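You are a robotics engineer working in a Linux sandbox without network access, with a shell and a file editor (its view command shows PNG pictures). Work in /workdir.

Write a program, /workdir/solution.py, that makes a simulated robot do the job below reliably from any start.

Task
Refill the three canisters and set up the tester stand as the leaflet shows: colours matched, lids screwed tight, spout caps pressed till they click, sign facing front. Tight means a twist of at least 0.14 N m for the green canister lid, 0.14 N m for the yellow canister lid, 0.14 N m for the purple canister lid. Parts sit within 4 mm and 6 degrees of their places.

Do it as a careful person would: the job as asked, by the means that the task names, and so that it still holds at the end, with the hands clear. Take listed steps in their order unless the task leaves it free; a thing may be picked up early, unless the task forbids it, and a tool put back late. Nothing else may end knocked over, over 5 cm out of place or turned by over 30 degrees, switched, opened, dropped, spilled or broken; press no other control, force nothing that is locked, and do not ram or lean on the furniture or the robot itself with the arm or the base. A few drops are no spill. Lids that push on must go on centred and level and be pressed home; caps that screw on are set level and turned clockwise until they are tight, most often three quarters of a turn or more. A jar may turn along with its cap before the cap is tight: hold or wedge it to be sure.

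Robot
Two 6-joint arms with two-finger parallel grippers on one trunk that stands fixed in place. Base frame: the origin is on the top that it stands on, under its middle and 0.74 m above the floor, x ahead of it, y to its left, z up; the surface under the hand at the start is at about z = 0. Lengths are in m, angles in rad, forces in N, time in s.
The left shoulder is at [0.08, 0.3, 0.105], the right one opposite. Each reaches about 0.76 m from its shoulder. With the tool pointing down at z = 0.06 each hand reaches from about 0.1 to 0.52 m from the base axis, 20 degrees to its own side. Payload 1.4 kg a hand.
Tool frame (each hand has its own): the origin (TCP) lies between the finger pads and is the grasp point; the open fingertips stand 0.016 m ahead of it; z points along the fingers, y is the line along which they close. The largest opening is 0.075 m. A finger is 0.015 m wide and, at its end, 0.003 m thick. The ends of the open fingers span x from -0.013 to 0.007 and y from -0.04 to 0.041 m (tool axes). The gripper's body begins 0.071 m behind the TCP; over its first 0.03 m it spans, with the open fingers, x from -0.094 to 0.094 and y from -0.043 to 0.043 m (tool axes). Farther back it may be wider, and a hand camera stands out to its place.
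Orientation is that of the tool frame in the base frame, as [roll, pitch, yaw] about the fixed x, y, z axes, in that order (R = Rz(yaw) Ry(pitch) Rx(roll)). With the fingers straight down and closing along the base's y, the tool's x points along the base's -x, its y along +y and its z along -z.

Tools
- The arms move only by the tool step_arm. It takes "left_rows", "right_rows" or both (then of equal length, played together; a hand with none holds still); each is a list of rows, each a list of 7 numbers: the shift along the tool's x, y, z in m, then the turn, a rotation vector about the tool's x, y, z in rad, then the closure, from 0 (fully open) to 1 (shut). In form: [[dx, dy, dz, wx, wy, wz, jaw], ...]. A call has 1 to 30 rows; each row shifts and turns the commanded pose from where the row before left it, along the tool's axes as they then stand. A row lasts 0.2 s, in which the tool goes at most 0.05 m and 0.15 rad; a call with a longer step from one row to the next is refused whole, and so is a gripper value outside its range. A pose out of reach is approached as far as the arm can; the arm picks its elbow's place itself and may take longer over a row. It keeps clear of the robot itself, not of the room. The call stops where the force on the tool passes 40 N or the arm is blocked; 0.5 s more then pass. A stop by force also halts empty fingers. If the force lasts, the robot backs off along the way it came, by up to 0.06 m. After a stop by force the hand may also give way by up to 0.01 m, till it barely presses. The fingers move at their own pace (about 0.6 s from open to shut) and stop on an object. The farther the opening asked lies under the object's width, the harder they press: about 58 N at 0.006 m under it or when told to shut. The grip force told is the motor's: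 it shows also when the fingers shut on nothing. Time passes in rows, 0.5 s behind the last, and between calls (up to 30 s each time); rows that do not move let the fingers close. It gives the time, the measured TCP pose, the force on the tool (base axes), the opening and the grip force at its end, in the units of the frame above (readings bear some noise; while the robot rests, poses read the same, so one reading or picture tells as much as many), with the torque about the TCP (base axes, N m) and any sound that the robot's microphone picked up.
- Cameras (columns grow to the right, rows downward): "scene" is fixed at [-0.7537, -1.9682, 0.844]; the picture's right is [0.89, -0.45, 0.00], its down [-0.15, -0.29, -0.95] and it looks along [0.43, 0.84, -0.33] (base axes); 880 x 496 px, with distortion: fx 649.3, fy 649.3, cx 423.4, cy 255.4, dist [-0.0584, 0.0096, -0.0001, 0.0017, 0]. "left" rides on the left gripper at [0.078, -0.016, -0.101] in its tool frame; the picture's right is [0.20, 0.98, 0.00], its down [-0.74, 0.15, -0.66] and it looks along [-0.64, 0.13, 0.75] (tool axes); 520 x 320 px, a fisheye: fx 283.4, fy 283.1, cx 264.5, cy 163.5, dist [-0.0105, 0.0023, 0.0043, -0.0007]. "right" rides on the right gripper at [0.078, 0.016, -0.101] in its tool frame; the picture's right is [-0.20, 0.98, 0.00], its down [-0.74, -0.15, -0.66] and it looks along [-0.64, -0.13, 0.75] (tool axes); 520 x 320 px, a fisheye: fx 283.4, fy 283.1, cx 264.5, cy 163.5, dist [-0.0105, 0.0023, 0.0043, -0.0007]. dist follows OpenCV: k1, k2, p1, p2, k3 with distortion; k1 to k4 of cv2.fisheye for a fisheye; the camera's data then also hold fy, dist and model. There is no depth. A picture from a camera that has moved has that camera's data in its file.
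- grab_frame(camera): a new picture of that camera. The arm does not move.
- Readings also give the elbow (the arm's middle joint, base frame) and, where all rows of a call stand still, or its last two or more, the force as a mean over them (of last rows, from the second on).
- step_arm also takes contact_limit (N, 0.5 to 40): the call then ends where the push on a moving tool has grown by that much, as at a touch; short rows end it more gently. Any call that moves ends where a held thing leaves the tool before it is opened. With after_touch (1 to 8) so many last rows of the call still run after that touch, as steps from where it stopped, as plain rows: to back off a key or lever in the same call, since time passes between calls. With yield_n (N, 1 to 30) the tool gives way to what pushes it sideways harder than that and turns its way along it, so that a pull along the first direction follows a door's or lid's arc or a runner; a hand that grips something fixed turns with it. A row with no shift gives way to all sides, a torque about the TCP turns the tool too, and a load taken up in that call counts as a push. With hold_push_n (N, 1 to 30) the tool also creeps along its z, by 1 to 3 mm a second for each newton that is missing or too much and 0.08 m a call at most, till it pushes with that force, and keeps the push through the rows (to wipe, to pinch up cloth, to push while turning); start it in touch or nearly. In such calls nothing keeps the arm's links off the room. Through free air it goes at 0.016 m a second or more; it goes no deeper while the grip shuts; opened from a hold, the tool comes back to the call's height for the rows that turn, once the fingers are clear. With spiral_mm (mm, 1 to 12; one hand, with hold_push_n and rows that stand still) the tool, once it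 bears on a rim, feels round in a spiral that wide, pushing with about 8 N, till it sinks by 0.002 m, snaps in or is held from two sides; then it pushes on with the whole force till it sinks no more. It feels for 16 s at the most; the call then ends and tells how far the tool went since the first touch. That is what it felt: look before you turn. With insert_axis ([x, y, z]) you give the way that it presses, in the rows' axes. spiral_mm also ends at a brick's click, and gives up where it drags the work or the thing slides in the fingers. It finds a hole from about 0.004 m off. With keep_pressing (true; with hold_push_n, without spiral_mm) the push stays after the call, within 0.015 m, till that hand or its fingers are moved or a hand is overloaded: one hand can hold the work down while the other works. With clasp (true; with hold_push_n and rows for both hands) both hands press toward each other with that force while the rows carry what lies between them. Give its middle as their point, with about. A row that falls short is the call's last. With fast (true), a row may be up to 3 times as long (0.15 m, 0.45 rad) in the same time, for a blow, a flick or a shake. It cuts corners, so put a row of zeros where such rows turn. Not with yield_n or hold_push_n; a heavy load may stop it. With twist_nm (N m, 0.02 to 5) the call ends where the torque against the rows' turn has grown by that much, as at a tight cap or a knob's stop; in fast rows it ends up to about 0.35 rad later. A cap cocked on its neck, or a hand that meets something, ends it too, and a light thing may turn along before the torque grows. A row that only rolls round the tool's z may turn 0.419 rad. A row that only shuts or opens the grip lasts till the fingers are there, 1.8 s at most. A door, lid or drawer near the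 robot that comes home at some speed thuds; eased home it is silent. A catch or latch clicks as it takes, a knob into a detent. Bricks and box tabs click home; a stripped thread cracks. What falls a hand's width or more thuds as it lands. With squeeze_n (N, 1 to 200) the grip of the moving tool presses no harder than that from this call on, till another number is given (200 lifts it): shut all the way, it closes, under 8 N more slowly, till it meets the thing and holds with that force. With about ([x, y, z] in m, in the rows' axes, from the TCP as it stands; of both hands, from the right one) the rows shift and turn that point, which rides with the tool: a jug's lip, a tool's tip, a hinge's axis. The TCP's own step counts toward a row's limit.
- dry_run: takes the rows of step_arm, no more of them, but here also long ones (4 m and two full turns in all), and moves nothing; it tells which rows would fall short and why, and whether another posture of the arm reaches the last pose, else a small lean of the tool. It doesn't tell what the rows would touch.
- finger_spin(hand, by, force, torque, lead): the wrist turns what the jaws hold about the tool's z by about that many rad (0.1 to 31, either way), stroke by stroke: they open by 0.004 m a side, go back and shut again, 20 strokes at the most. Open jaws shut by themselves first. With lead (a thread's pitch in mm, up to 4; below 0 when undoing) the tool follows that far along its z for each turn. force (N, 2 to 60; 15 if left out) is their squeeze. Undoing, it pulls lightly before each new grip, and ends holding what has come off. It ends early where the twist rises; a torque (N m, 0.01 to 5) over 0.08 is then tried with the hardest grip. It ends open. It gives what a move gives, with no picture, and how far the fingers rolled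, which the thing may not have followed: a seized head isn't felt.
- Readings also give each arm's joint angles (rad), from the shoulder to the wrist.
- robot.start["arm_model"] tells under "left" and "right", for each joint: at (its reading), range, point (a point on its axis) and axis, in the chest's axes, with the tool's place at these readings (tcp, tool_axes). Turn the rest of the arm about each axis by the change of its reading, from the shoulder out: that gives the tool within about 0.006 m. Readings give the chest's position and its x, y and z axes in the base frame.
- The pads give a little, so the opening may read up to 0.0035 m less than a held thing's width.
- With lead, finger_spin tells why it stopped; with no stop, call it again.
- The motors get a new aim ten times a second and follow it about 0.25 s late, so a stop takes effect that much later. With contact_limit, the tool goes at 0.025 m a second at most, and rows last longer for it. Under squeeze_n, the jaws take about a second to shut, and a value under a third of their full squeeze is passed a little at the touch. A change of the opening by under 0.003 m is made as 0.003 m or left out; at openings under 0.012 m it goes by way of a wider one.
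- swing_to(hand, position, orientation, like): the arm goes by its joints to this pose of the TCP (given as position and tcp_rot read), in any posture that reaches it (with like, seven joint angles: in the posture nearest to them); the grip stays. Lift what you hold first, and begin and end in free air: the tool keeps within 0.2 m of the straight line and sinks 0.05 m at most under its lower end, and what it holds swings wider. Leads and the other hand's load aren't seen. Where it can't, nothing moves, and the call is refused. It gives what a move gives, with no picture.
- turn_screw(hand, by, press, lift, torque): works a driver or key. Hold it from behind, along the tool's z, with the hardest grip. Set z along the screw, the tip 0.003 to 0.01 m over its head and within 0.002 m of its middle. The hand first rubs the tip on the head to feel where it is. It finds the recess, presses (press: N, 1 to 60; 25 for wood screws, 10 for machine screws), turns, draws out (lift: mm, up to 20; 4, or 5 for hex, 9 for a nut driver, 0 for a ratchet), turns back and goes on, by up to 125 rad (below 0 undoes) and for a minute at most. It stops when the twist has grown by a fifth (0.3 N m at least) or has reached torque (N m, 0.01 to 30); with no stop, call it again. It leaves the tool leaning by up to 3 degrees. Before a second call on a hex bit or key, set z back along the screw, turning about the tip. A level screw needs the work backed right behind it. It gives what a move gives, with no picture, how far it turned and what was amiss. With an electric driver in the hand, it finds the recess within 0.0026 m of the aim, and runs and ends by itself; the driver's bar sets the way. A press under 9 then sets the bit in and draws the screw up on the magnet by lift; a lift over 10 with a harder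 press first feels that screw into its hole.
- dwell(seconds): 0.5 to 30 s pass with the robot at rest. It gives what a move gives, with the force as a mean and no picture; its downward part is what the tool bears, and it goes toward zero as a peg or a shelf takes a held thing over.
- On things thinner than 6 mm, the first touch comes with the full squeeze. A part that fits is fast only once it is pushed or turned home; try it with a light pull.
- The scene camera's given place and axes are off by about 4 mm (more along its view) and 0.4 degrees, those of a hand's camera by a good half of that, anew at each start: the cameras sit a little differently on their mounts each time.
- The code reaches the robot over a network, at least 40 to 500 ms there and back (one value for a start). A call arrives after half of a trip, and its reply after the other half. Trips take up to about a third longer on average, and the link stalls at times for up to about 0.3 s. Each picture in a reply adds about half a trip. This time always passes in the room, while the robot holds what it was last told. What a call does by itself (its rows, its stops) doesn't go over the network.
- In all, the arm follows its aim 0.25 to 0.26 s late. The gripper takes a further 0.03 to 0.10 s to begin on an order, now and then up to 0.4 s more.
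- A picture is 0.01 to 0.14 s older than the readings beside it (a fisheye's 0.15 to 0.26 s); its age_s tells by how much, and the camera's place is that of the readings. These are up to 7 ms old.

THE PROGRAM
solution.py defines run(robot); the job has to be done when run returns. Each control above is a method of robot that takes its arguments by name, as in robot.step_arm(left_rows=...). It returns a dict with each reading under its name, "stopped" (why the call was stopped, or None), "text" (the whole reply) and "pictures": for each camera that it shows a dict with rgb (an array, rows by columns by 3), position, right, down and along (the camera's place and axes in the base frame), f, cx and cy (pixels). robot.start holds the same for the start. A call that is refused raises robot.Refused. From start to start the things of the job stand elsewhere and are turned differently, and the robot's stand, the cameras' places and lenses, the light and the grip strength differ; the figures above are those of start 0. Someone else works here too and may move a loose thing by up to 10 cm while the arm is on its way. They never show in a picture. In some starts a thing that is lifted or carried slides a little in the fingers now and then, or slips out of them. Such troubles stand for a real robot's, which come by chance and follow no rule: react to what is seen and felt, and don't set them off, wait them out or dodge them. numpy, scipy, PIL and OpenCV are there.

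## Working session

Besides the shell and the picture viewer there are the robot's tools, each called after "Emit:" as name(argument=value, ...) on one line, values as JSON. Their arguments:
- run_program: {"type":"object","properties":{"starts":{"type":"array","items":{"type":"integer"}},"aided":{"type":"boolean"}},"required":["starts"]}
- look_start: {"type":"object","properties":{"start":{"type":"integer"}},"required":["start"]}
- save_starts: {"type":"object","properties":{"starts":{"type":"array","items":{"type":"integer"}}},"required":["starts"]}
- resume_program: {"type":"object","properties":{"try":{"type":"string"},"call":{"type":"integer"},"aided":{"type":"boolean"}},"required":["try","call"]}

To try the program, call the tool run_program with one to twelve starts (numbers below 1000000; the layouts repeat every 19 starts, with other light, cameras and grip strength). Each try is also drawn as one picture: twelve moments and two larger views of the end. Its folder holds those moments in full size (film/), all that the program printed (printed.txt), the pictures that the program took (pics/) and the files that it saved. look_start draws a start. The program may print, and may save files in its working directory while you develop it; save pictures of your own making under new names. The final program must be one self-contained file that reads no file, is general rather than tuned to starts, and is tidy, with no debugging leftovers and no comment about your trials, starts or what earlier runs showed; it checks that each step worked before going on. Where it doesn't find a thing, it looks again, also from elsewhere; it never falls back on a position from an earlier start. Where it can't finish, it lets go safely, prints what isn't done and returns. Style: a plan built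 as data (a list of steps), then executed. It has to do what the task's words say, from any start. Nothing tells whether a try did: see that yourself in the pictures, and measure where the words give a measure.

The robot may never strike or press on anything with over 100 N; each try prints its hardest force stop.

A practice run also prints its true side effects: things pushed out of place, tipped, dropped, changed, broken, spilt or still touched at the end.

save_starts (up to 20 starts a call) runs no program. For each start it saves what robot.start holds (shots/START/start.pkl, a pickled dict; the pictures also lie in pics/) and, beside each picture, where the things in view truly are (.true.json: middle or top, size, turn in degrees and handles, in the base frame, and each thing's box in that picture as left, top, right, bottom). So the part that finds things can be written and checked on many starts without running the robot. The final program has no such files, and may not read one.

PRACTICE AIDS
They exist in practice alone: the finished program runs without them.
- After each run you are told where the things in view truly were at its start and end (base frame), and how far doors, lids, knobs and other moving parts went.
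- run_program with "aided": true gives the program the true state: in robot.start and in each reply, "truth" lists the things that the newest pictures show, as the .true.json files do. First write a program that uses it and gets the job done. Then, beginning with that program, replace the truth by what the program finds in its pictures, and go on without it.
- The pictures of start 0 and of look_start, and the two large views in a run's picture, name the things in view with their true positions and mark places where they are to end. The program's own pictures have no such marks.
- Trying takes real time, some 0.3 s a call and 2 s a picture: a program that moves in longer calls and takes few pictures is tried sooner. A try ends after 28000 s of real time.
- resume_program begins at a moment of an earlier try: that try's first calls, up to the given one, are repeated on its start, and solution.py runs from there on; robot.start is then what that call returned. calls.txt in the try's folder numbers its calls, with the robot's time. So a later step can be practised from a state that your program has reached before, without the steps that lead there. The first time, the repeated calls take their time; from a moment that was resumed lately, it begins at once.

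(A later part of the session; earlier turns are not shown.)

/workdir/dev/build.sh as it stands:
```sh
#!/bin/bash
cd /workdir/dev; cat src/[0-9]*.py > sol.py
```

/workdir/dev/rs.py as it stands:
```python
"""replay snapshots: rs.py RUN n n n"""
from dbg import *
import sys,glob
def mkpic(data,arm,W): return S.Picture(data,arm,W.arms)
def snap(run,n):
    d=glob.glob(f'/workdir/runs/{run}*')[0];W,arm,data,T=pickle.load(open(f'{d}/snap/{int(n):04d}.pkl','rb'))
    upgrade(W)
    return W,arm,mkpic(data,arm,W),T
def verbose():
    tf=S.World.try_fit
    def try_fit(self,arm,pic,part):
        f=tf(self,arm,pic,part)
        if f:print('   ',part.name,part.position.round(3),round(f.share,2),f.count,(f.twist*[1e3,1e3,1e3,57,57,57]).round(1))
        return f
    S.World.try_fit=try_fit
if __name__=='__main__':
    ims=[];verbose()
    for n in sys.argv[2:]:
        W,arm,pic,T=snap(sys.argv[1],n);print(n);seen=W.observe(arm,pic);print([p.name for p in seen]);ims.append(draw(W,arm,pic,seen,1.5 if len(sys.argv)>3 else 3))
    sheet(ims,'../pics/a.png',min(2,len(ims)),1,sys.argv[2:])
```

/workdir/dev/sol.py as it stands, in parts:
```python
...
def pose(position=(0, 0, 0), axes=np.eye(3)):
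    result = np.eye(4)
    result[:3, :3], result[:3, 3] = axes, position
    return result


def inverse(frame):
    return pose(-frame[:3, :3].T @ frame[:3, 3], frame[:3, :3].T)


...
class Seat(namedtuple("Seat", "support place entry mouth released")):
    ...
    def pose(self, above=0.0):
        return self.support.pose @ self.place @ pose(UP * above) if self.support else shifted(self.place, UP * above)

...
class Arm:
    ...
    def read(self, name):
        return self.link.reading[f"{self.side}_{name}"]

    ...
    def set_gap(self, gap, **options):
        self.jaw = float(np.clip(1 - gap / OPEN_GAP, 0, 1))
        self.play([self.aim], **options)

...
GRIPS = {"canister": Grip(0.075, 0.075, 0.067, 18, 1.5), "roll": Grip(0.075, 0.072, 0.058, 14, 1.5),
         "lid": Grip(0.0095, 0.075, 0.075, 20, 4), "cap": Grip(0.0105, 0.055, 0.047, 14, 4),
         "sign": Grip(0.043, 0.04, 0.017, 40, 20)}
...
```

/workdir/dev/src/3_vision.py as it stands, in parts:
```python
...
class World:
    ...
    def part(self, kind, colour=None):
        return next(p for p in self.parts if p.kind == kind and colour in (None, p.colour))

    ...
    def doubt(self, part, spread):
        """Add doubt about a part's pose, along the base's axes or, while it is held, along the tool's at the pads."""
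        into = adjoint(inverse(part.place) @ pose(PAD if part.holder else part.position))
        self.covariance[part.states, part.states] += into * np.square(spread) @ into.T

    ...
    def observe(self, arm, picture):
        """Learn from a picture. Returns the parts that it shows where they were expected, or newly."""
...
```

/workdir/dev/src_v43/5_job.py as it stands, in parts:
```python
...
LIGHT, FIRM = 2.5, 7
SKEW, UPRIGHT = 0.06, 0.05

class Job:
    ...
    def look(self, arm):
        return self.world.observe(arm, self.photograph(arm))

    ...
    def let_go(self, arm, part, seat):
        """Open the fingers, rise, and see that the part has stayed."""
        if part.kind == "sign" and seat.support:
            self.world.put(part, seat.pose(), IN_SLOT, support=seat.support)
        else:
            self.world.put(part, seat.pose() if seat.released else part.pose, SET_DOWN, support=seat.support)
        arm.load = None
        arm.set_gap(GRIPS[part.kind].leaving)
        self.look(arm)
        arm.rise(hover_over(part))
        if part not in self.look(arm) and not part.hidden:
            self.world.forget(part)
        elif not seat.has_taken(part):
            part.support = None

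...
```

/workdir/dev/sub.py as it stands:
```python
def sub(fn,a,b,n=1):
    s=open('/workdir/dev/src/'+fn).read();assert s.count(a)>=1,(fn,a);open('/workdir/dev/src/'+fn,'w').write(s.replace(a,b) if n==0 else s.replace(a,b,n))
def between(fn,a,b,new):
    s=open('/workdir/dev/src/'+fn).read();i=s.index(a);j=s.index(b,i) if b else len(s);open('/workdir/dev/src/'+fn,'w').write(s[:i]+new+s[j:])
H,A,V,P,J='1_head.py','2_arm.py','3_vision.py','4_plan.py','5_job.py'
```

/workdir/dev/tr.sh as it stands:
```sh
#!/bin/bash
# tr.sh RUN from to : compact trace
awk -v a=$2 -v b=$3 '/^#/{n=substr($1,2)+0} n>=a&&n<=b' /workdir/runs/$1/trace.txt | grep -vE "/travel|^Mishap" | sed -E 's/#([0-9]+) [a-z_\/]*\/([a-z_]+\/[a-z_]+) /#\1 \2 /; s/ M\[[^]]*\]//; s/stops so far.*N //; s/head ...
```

```bash
cd /workdir/dev; ./tr.sh 043_start45 505 550 190; grep -h -A14 "== straighten" ../runs/043_start4[0234]/trace.txt ../runs/043_start4[68]/trace.txt ../runs/038*/trace.txt | grep -E "==|look" | cut -c1-170
```

```text
#505 look l d0.4/0.12 [ sta glid ylid plid] seat[-0. 0. 1.] tilt[ 0. -0.] true[0.336, 0.235, 0.118] tilt0
#506 press/press 1 l p[344.5 229.6 141. ] F[3. 0. 8.] g0.0/10.8 
#507 press/press 1 l p[343.7 229.8 139.4] F[ 1. 1. 15.] g0.0/10.9 
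#508 press/press 1 l p[343.7 229.8 138.7] F[ 1. 0. 23.] g0.0/10.4 heard: snap
#509 press/press 2 l p[344.2 230.8 154.3] F[-1. 0. -3.] g0.0/10.0 
== place ['sign'] after call 509 t=734
#511 look l d1.4/0.45 [ sta glid rsig] true[0.2, 0.429, 0.028] tilt0
#512 approach/move 2 l p[205. 423.6 57.4] F[ 0. -1. 1.] g40.0/0.1 
#513 steer/move 1 l p[207.8 425.1 54. ] F[ 0. -1. 0.] g40.0/0.1 
#514 look l d0.5/0.09 [ sta rsig] true[0.2, 0.429, 0.028] tilt0
#515 grip/set_gap 1 {'squeeze_n': 40} l p[208.3 425.3 53.9] F[1. 1. 2.] g2.2/34.7 
#516 rise/move 1 l p[207. 424.1 84.7] F[ 0. -1. -2.] g2.2/34.8 
#517 look l d0.7/0.08 [ sta glid] held[-0.5 -0.  6.8] true[0.197, 0.427, 0.058] tilt1
   REFIT sign False
#519 square_up/press 1 l p[275.8 327.4 85. ] F[2. 1. 2.] g2.2/34.4 
#520 look l d0.3/0.12 [ sta glid ylid rsig] seat[-4.1 1.8 29.3] tilt[ 1.2 -0.3] held[-0.5 0.3 6.7] true[0.266, 0.332, 0.059] tilt1
#521 steer/move 1 l p[277.4 326.8 75.6] F[1. 0. 2.] g2.2/34.9 
#522 steer/move 1 l p[278. 325.7 75.5] F[-0. 0. 1.] g2.2/35.3 
#523 square_up/move 1 l p[278.2 325.1 63.6] F[2. 1. 6.] g2.2/34.5 
#524 square_up/press 1 l p[277.5 326.8 63.9] F[-0. -2. 9.] g2.2/34.9 
#525 square_up/press 1 l p[277.7 325.8 63.8] F[-2. -2. 4.] g2.2/35.0 
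#526 square_up/press 1 l p[271.8 324.3 67.3] F[-1. -1. -2.] g2.2/34.9 
#527 slot_in/press 2 l p[272.7 321.  89.8] F[ 1. 1. -1.] g2.2/34.8 
#528 look l d0.9/0.19 [ sta glid ylid rsig] seat[-1.2 3. 36.8] tilt[ -4.7 -10.2] held[-0.5 0.2 5.5] true[0.267, 0.33, 0.065] tilt11
#529 steer/move 1 l p[274.3 319.7 90. ] F[2. 1. 2.] g2.2/35.4 
#530 steer/move 1 l p[275. 320.1 87.6] F[ 1. -0. 1.] g2.2/35.4 
#531 look l d0.2/0.07 [ sta glid ylid rsig] seat[ 1.4 3.8 34.3] tilt[ -5.8 -11.5] held[-0.5 0.3 5.5] true[0.269, 0.33, 0.063] tilt13
#532 steer/move 1 l p[276.5 320.8 83.3] F[1. 0. 1.] g2.2/34.8 
#533 steer/move 1 l p[275.1 321.4 81.9] F[1. 1. 2.] g2.2/35.0 
#534 slot_in/move 1 l p[276. 321.6 77.4] F[1. 1. 8.] g2.2/35.1 
#535 follow/press 10 l p[277.1 353.3 67.5] F[-2. 4. 4.] g2.2/35.3 
#536 follow/press 10 l p[278.4 318.  62.4] F[-0. 2. 3.] g2.2/35.4 
#537 follow/press 5 l p[277.5 325.1 53.6] F[-1. -3. 8.] g2.2/35.0 
#538 slot_in/press 1 l p[277.4 324.9 53.7] F[-1. -3. 3.] g2.2/34.9 
#539 look l d0.5/0.25 [ sta ylid rsig] seat[-0.5 -0.5 -0.3] tilt[ 0.2 -0.8] held[-0.5 0.3 5.5] true[0.27, 0.33, 0.029] tilt0
#540 let_go/set_gap 1 l p[277.7 325.3 53. ] F[ 0. -1. 2.] g17.2/0.0 
#541 look l d0.7/0.21 [ sta ylid rsig] seat[-0. -0.1 0. ] tilt[-0.4 -0. ] true[0.27, 0.33, 0.029] tilt0
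#542 rise/move 1 l p[270.9 323.2 80.4] F[-1. -0. -2.] g17.2/0.2 
#543 look l d1.2/0.18 [ sta ylid rsig] seat[-0.1 -0.1 -0.1] tilt[-0.6 -0. ] true[0.268, 0.33, 0.029] tilt6
== straighten ['sign'] after call 543 t=774
== stand_back [] after call 543 t=774
== straighten ['sign'] after call 573 t=775
#576 look r d1.2/0.36 [ sta ylid plid rsig] seat[-0.3 -0.  0.3] tilt[-4.3 -0.1] true[0.268, -0.17, 0.029] tilt6
#579 look r d0.6/0.06 [ sta ylid plid rsig] seat[-0.3 -0.  0.3] tilt[-4.3 -0.1] true[0.268, -0.17, 0.029] tilt6
#582 look r d0.4/0.02 [ sta ylid plid rsig] seat[ 0.4 -0.  0.5] tilt[4.2 0.1] true[0.272, -0.17, 0.029] tilt6
#584 look r d1.3/0.20 [ sta ylid plid rsig] seat[ 0.6 -0.  0.8] tilt[3.9 0.1] true[0.272, -0.17, 0.029] tilt6
#586 look r d1.3/0.20 [ sta ylid plid rsig] seat[ 0.7 -0.  1. ] tilt[3.8 0.1] true[0.272, -0.17, 0.029] tilt6
== straighten ['sign'] after call 556 t=787
#559 look r d0.7/0.11 [ sta ylid plid rsig] seat[-0.4 -0.  0.4] tilt[-4.4 0. ] true[0.268, 0.03, 0.029] tilt6
#562 look r d0.4/0.09 [ sta ylid plid rsig] seat[-0.4 -0.  0.5] tilt[-4.3 0.1] true[0.268, 0.03, 0.029] tilt6
#567 look r d0.4/0.08 [ sta ylid plid rsig] seat[ 0. -0.  0.1] tilt[0. 0.] true[0.27, 0.03, 0.029] tilt0
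#569 look r d1.5/0.18 [ sta ylid plid rsig] seat[ 0. -0.  0.3] tilt[-0.4 0. ] true[0.27, 0.03, 0.029] tilt1
== stand_back [] after call 569 t=807
== straighten ['sign'] after call 538 t=754
#540 look l d0.7/0.13 [ sta glid ylid rsig] seat[0.6 0.3 0.5] tilt[ 3.7 -0.1] true[0.272, 0.03, 0.029] tilt6
#543 look l d0.2/0.02 [ sta glid ylid rsig] seat[0.8 0.4 0.6] tilt[ 3.5 -0.1] true[0.272, 0.03, 0.029] tilt6
#546 look l d0.3/0.06 [ sta glid ylid rsig] seat[-0.  0.  0.2] tilt[-1. -0.] true[0.27, 0.03, 0.029] tilt0
#548 look l d0.8/0.11 [ sta glid ylid rsig] seat[0. 0. 0.3] tilt[-0.5 -0. ] true[0.27, 0.03, 0.029] tilt0
== stand_back [] after call 548 t=763
== straighten ['sign'] after call 570 t=971
== stand_back [] after call 570 t=971
== straighten ['sign'] after call 578 t=886
== stand_back [] after call 578 t=886
== straighten ['sign'] after call 528 t=871
== stand_back [] after call 528 t=871
== straighten ['sign'] after call 541 t=817
== stand_back [] after call 541 t=817
== straighten ['sign'] after call 634 t=878
#636 look r d1.2/0.18 [ sta ylid plid rsig] seat[ 0.5 -0.2 0.5] tilt[4. 0.] true[0.272, -0.02, 0.029] tilt6
#639 look r d0.5/0.19 [ sta ylid plid rsig] seat[ 0.6 -0.2 0.7] tilt[3.8 0. ] true[0.272, -0.02, 0.029] tilt6
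#642 look r d0.2/0.09 [ sta ylid plid rsig] seat[0.1 0. 0.2] tilt[ 0.4 -0. ] true[0.27, -0.02, 0.029] tilt0
#644 look r d1.1/0.13 [ sta ylid plid rsig] seat[0.1 0. 0.5] tilt[-0.1 -0. ] true[0.27, -0.02, 0.029] tilt0
== stand_back [] after call 644 t=887
== straighten ['sign'] after call 564 t=760
== stand_back [] after call 564 t=760
== straighten ['sign'] after call 601 t=924
== stand_back [] after call 601 t=924
== straighten ['sign'] after call 583 t=774
== stand_back [] after call 583 t=774
```

```bash
cd /workdir/dev; cat > t17.py <<'EOF'
from rs import *
import os
for d in sorted(glob.glob('/workdir/runs/043*')+glob.glob('/workdir/runs/041*')+glob.glob('/workdir/runs/038*')+glob.glob('/workdir/runs/042*')):
    L=open(d+'/trace.txt').read().split('\n');on=False;out=[]
    for i,l in enumerate(L):
        if l.startswith("== place ['sign']"): on=True
        if on and 'let_go/rise' in l or on and 'let_go/move' in l:
            n=int(L[i+1].split()[0][1:])
            W,arm,pic,T=snap(d.split('/')[-1],n);s=W.sign;r=[]
            W.doubt(s,S.IN_SLOT)
            seen=W.observe(arm,pic);R=S.inverse(s.seat.pose())@s.pose
            out.append(f"{n}: {np.degrees(R[0,2]):.1f} {s in seen} true {T['tester sign']['tilt']} {T['tester sign']['centre'][0]}")
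    print(d[-11:],' | '.join(out))
EOF
python3 t17.py
```

```text
038_start29 541: -1.1 True true 0 0.27
038_start31 
038_start32 
038_start33 
038_start34 634: 3.9 True true 6 0.272 | 644: -0.7 True true 0 0.27
038_start35 564: -1.3 True true 1 0.27
038_start36 601: 1.6 True true 2 0.271
038_start37 583: -2.9 True true 3 0.269
041_start32 
041_start33 620: -5.0 True true 6 0.268 | 633: -0.3 True true 0 0.27Traceback (most recent call last):
  File "/workdir/dev/t17.py", line 9, in <module>
    W,arm,pic,T=snap(d.split('/')[-1],n);s=W.sign;r=[]
                ~~~~^^^^^^^^^^^^^^^^^^^^
  File "/workdir/dev/rs.py", line 6, in snap
    d=glob.glob(f'/workdir/runs/{run}*')[0];W,arm,data,T=pickle.load(open(f'{d}/snap/{int(n):04d}.pkl','rb'))
                                                                     ~~~~^^^^^^^^^^^^^^^^^^^^^^^^^^^^^^^^^^^
FileNotFoundError: [Errno 2] No such file or directory: '/workdir/runs/042_start32/snap/0846.pkl'
```

```bash
cd /workdir/dev; sed -i "s#d=glob.glob(f'/workdir/runs/{run}\*')\[0\]#d=sorted(glob.glob(f'/workdir/runs/{run}*'))[0]#" rs.py; python3 t17.py | tail -11
```

```text
/042_start3 846: -1.6 True true 2 0.269
042_start32 569: -4.4 True true 6 0.268 | 579: -1.4 True true 1 0.27
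/042_start6 1141: -1.0 True true 1 0.27
043_start40 573: -4.3 True true 6 0.268 | 584: 3.7 True true 6 0.272 | 594: -0.6 True true 0 0.27
043_start41 
043_start42 556: -4.7 True true 6 0.268 | 569: -0.7 True true 1 0.27
043_start43 538: 3.8 True true 6 0.272 | 548: 0.1 True true 0 0.27
043_start44 570: 0.7 True true 1 0.27
043_start45 543: -4.6 True true 6 0.268
043_start46 578: -1.1 True true 1 0.269
043_start48 528: -0.2 True true 1 0.27
```

```bash
cd /workdir/dev; cat > e5.py <<'EOF'
from sub import *
sub(J,'''        arm.set_gap(GRIPS[part.kind].leaving)
        self.look(arm)
        arm.rise''','''        arm.set_gap(GRIPS[part.kind].leaving)
        arm.rise''')
sub(J,"SKEW, UPRIGHT = 0.06, 0.05","SKEW, UPRIGHT = 0.06, 0.045")
EOF
python3 e5.py; ./build.sh; sed -n '/def let_go/,/def put_down/p' src/5_job.py; python3 - <<'EOF'
import glob,re
# lid second tries: why
for f in sorted(glob.glob('/workdir/runs/043*/trace.txt')):
    L=open(f).read().split('\n');kind=''
    for i,l in enumerate(L):
        if l.startswith('=='): kind=l
        if 'insert/press' in l and 'look' in L[i-1] and 'insert/move' in L[i-2]:
            g=lambda x:re.sub(r'.*seat','',x)[:130]
            print(f[-17:-10],kind[10:26],g(L[i-1]),re.search(r'F\[.*?\]',L[i-2])[0],'>>',re.sub(r'held\[.*?\]','',g(L[i+1])))
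EOF
```

```text
    def let_go(self, arm, part, seat):
        """Open the fingers, rise, and see that the part has stayed."""
        if part.kind == "sign" and seat.support:
            self.world.put(part, seat.pose(), IN_SLOT, support=seat.support)
        else:
            self.world.put(part, seat.pose() if seat.released else part.pose, SET_DOWN, support=seat.support)
        arm.load = None
        arm.set_gap(GRIPS[part.kind].leaving)
        arm.rise(hover_over(part))
        if part not in self.look(arm) and not part.hidden:
            self.world.forget(part)
        elif not seat.has_taken(part):
            part.support = None

    def put_down(self, part, seats):
start40 'purple lid'] af [ 2.4 -3.  3.1] tilt[-0.8 0.6] held[-0.5 0.  9.2] true[0.336, -0.268, 0.111] tilt6 F[1. 1. 5.] >> [ 2.1 -3.2 2. ] tilt[-0.3 0.4]  true[0.336, -0.268, 0.11] tilt5
start40 'yellow cap'] af [-1.8 -0.1 5.7] tilt[ 0.6 -1. ] held[-1.7 -0.2 7.2] true[0.336, -0.169, 0.122] tilt1 F[3. 1. 5.] >> [-1.5 -0.  4.3] tilt[ 0.3 -0.9]  true[0.336, -0.169, 0.122] tilt2
start41 'yellow lid'] af [ 2.4 -1.6 3.6] tilt[-0.7 0.1] held[-2.1 -0.  7. ] true[0.334, -0.073, 0.113] tilt9 F[ 3. -2. 6.] >> [ 2.1 -1.6 2.5] tilt[-0.4 0.1]  true[0.334, -0.073, 0.112] tilt9
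start42 'yellow cap'] af [ 0.2 -0.7 4.6] tilt[ 0.1 -0. ] held[-1.5 -0.2 8.1] true[0.336, 0.031, 0.121] tilt1 F[3. 4. 7.] >> [0.3 0.1 1. ] tilt[ 0.2 -0.1]  true[0.336, 0.031, 0.118] tilt1
start43 'purple lid'] af [ 0.5 -1.6 5.5] tilt[-1.1 0.2] held[-1.2 0.  6.8] true[0.334, -0.067, 0.115] tilt5 F[ 1. -1. 1.] >> [-0. -0.1 -0.8] tilt[ 0.1 -0.4]  true[0.335, -0.065, 0.109] tilt0
start43 'yellow cap'] af [ 1.3 -0.8 4.8] tilt[-0.1 0.5] held[-2.2 0.  6.3] true[0.338, 0.031, 0.122] tilt0 F[-0. -2. 3.] >> [-0.3 0.7 0.2] tilt[ 0.5 -0.3]  true[0.336, 0.031, 0.118] tilt0
start44 'yellow cap'] af [0.2 1. 4.6] tilt[-0.5 -0.3] held[-2.1 -0.6 7.7] true[0.336, 0.082, 0.122] tilt1 F[4. 4. 3.] >> [-0.3 -0.3 0.2] tilt[0.2 0.3]  true[0.336, 0.08, 0.117] tilt0
start46 'green lid'] aft [ 0.3 -0.4 6.5] tilt[-1.6 -0.1] held[-1.6 0.2 6.4] true[0.336, 0.124, 0.116] tilt1 F[ 2. -1. 3.] >> [ 0.4 -0.4 -1. ] tilt[-0.2 -0.3]  true[0.336, 0.125, 0.109] tilt0
```

```bash
cd /workdir/dev; grep -n "purple lid" ../runs/043_start40/trace.txt | head -3; awk "/== place \['purple lid'\]/{on=1} /== place \['green cap'\]/{on=0} on" ../runs/043_start40/trace.txt | grep -v travel | sed -E 's/#([0-9]+) [a-z_\/]*\/([a-z_]+\/[a-z_]+) /#\1 \2 /' | cut -c1-165 | sed -n 18,62p
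```

```text
361:== place ['purple lid'] after call 348 t=510
385:== screw ['purple lid'] after call 371 t=536
#367 look r d0.9/0.21 [ sta ylid plid rsig] seat[ 2.1 -3.2 2. ] tilt[-0.3 0.4] held[-0.5 0.1 9.3] true[0.336, -0.268, 0.11] tilt5
#368 let_go/set_gap 1 r p[ 325.8 -264.  107.6] F[1. 0. 1.] M[-0.04, 0.0, -0.02] g74.6/0.0 
#369 look r d0.5/0.14 [ sta ylid plid rsig] seat[ 0.7 -0.7 0.3] tilt[-0.4 0.4] true[0.336, -0.265, 0.109] tilt0
#370 rise/move 2 r p[ 325.2 -264.5 148.5] F[-1. -1. -2.] M[0.02, -0.03, 0.01] g74.6/0.1 
#371 look r d1.4/0.22 [ sta ylid plid rsig] seat[ 0.7 -0.4 0.2] tilt[-0.3 0.1] true[0.336, -0.265, 0.109] tilt0
== screw ['purple lid'] after call 371 t=536
#373 look r d1.7/0.11 [ sta glid ylid plid rsig] seat[ 0.9 -0.3 -0.2] tilt[-0.2 0. ] true[0.336, -0.265, 0.109] tilt0
#374 approach/move 2 r p[ 330.8 -270.1 118.2] F[1. 2. 2.] M[-0.07, 0.03, -0.03] g74.6/0.1 
#375 steer/move 1 r p[ 331.2 -269.4 113.9] F[1. 1. 2.] M[-0.03, 0.02, 0.0] g74.6/0.0 
#376 look r d1.0/0.41 [ sta ylid plid rsig] seat[ 0.9 -0.3 -0.3] tilt[-0.2 -0.2] true[0.336, -0.265, 0.109] tilt0
#377 steer/move 1 r p[ 330.9 -269.7 112.8] F[ 0. 0. -0.] M[-0.03, 0.03, -0.01] g74.6/0.1 
#378 steer/move 1 r p[ 331.9 -269.1 113.5] F[ 1. 0. -0.] M[-0.04, 0.07, 0.0] g74.6/0.0 
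#379 screw/press 1 r p[ 331.5 -269.  113.5] F[ 1. 0. -0.] M[0.03, 0.01, -0.01] g74.6/0.0 
#380 look r d0.2/0.07 [ sta ylid plid rsig] seat[ 0.9 -0.3 -0.4] tilt[-0.2 -0.2] true[0.336, -0.265, 0.109] tilt0
#381 grip/set_gap 1 {'squeeze_n': 58} r p[ 331.6 -269.4 113.7] F[-1. 0. -1.] M[0.08, -0.02, -0.01] g60.2/50.0 
#382 screw/press 1 r p[ 330.8 -268.2 112.4] F[-2. -1. 8.] M[0.07, 0.0, 0.0] g60.2/49.9 
#383 screw/press 3 r p[ 330.7 -268.7 111.9] F[-1. -0. 8.] M[0.02, 0.03, 0.03] g60.2/50.1 
#384 screw/press 4 r p[ 330.1 -268.  111.8] F[-1. -1. 8.] M[0.18, 0.02, 0.03] g60.2/49.5 
#385 screw/press 4 r p[ 331.3 -267.9 112.1] F[-2. -1. 7.] M[0.14, -0.05, 0.08] g60.2/50.1 
#386 screw/press 4 r p[ 330.8 -268.1 111.7] F[-3. -1. 8.] M[0.17, 0.02, 0.09] g60.2/49.9 
#387 screw/press 4 r p[ 332. -267.7 111.7] F[0. 0. 9.] M[0.13, -0.08, 0.07] g60.2/50.2 
#388 screw/press 4 r p[ 331.9 -267.7 111.2] F[ 2. 0. 10.] M[0.11, -0.03, 0.07] g60.2/50.1 
#389 screw/press 4 r p[ 332.1 -267.3 110.8] F[ 1. -0. 10.] M[0.07, -0.16, 0.04] g60.2/50.1 
#390 screw/press 4 r p[ 331.8 -268.  110.2] F[2. 0. 8.] M[0.03, -0.07, 0.08] g60.2/50.2 
#391 screw/press 1 r p[ 331.6 -266.4 111.5] F[0. 1. 0.] M[0.02, -0.05, -0.02] g60.2/50.2 
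#392 screw/set_gap 1 r p[ 331.6 -266.7 111.4] F[1. 0. 0.] M[0.06, -0.06, 0.02] g74.9/0.0 
#393 look r d0.7/0.11 [ sta ylid plid gcap ycap pcap rsig] seat[-0.1 0.3 -2.8] tilt[-0. -0.4] true[0.335, -0.265, 0.106] tilt0
#394 screw/press 30 r p[ 330.4 -269.2 110.3] F[ 3. -0. 2.] M[0.06, 0.02, -0.07] g74.9/0.0 
#395 screw/press 1 r p[ 333. -268.4 111. ] F[4. 1. 1.] M[0.0, 0.02, -0.03] g74.9/0.1 
#396 look r d0.5/0.18 [ sta ylid plid rsig] seat[-0.  0.1 -3.1] tilt[-0.1 -0.4] true[0.335, -0.265, 0.106] tilt0
#397 steer/move 1 r p[ 328.8 -270.2 112.3] F[ 2. 0. -0.] M[-0.04, -0.02, -0.02] g74.9/0.1 
#398 steer/move 1 r p[ 329. -268.5 112.3] F[-1. -1. -1.] M[0.01, 0.02, 0.03] g74.9/0.2 
#399 grip/set_gap 1 {'squeeze_n': 58} r p[ 330.2 -269.3 112.4] F[-1. -1. 0.] M[0.0, 0.02, -0.04] g60.2/50.2 
#400 screw/press 3 r p[ 326.1 -268.6 103.9] F[ 0. -1. 29.] M[-0.07, 0.36, 0.02] g60.2/50.1 
#401 screw/press 3 r p[ 327.5 -267.4 104. ] F[ 1. 0. 30.] M[-0.15, 0.36, 0.11] g60.2/49.6 
#402 screw/press 4 r p[ 327.8 -267.5 104. ] F[-2. -0. 29.] M[0.21, 0.4, 0.07] g60.2/49.7 
#403 screw/press 4 r p[ 328.2 -266.6 104.1] F[-1. 0. 31.] M[0.36, 0.39, 0.09] g60.2/49.9 
#404 screw/press 4 r p[ 329.9 -267.1 104.3] F[-2. -1. 30.] M[0.47, 0.03, 0.05] g60.2/49.6 
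#405 screw/press 4 r p[ 331. -267.3 104.1] F[ 0. 1. 30.] M[0.41, -0.05, 0.04] g60.2/49.8 
#406 screw/press 4 r p[ 331. -267.7 103.1] F[ 1. 0. 29.] M[0.4, -0.2, 0.08] g60.2/49.7 
#407 screw/press 4 r p[ 331.2 -268.5 102.5] F[-0. -1. 27.] M[0.34, -0.16, 0.13] g60.2/49.4 
#408 screw/press 4 r p[ 328.2 -269.6 101.5] F[ 3. 2. 29.] M[-0.23, -0.1, 0.26] g60.2/49.5 
#409 screw/press 2 r p[ 332.7 -267.5 110. ] F[-1. -0. -0.] M[-0.1, -0.08, 0.03] g60.2/49.5 
#410 screw/set_gap 1 r p[ 331.7 -267.3 109.9] F[ 1. -1. 1.] M[0.03, -0.05, -0.02] g74.9/0.0 
#411 look r d0.6/0.18 [ sta ylid plid ycap pcap rsig] seat[ 0.7 1. -4.9] tilt[-0. -0.6] true[0.336, -0.265, 0.104] tilt0
```

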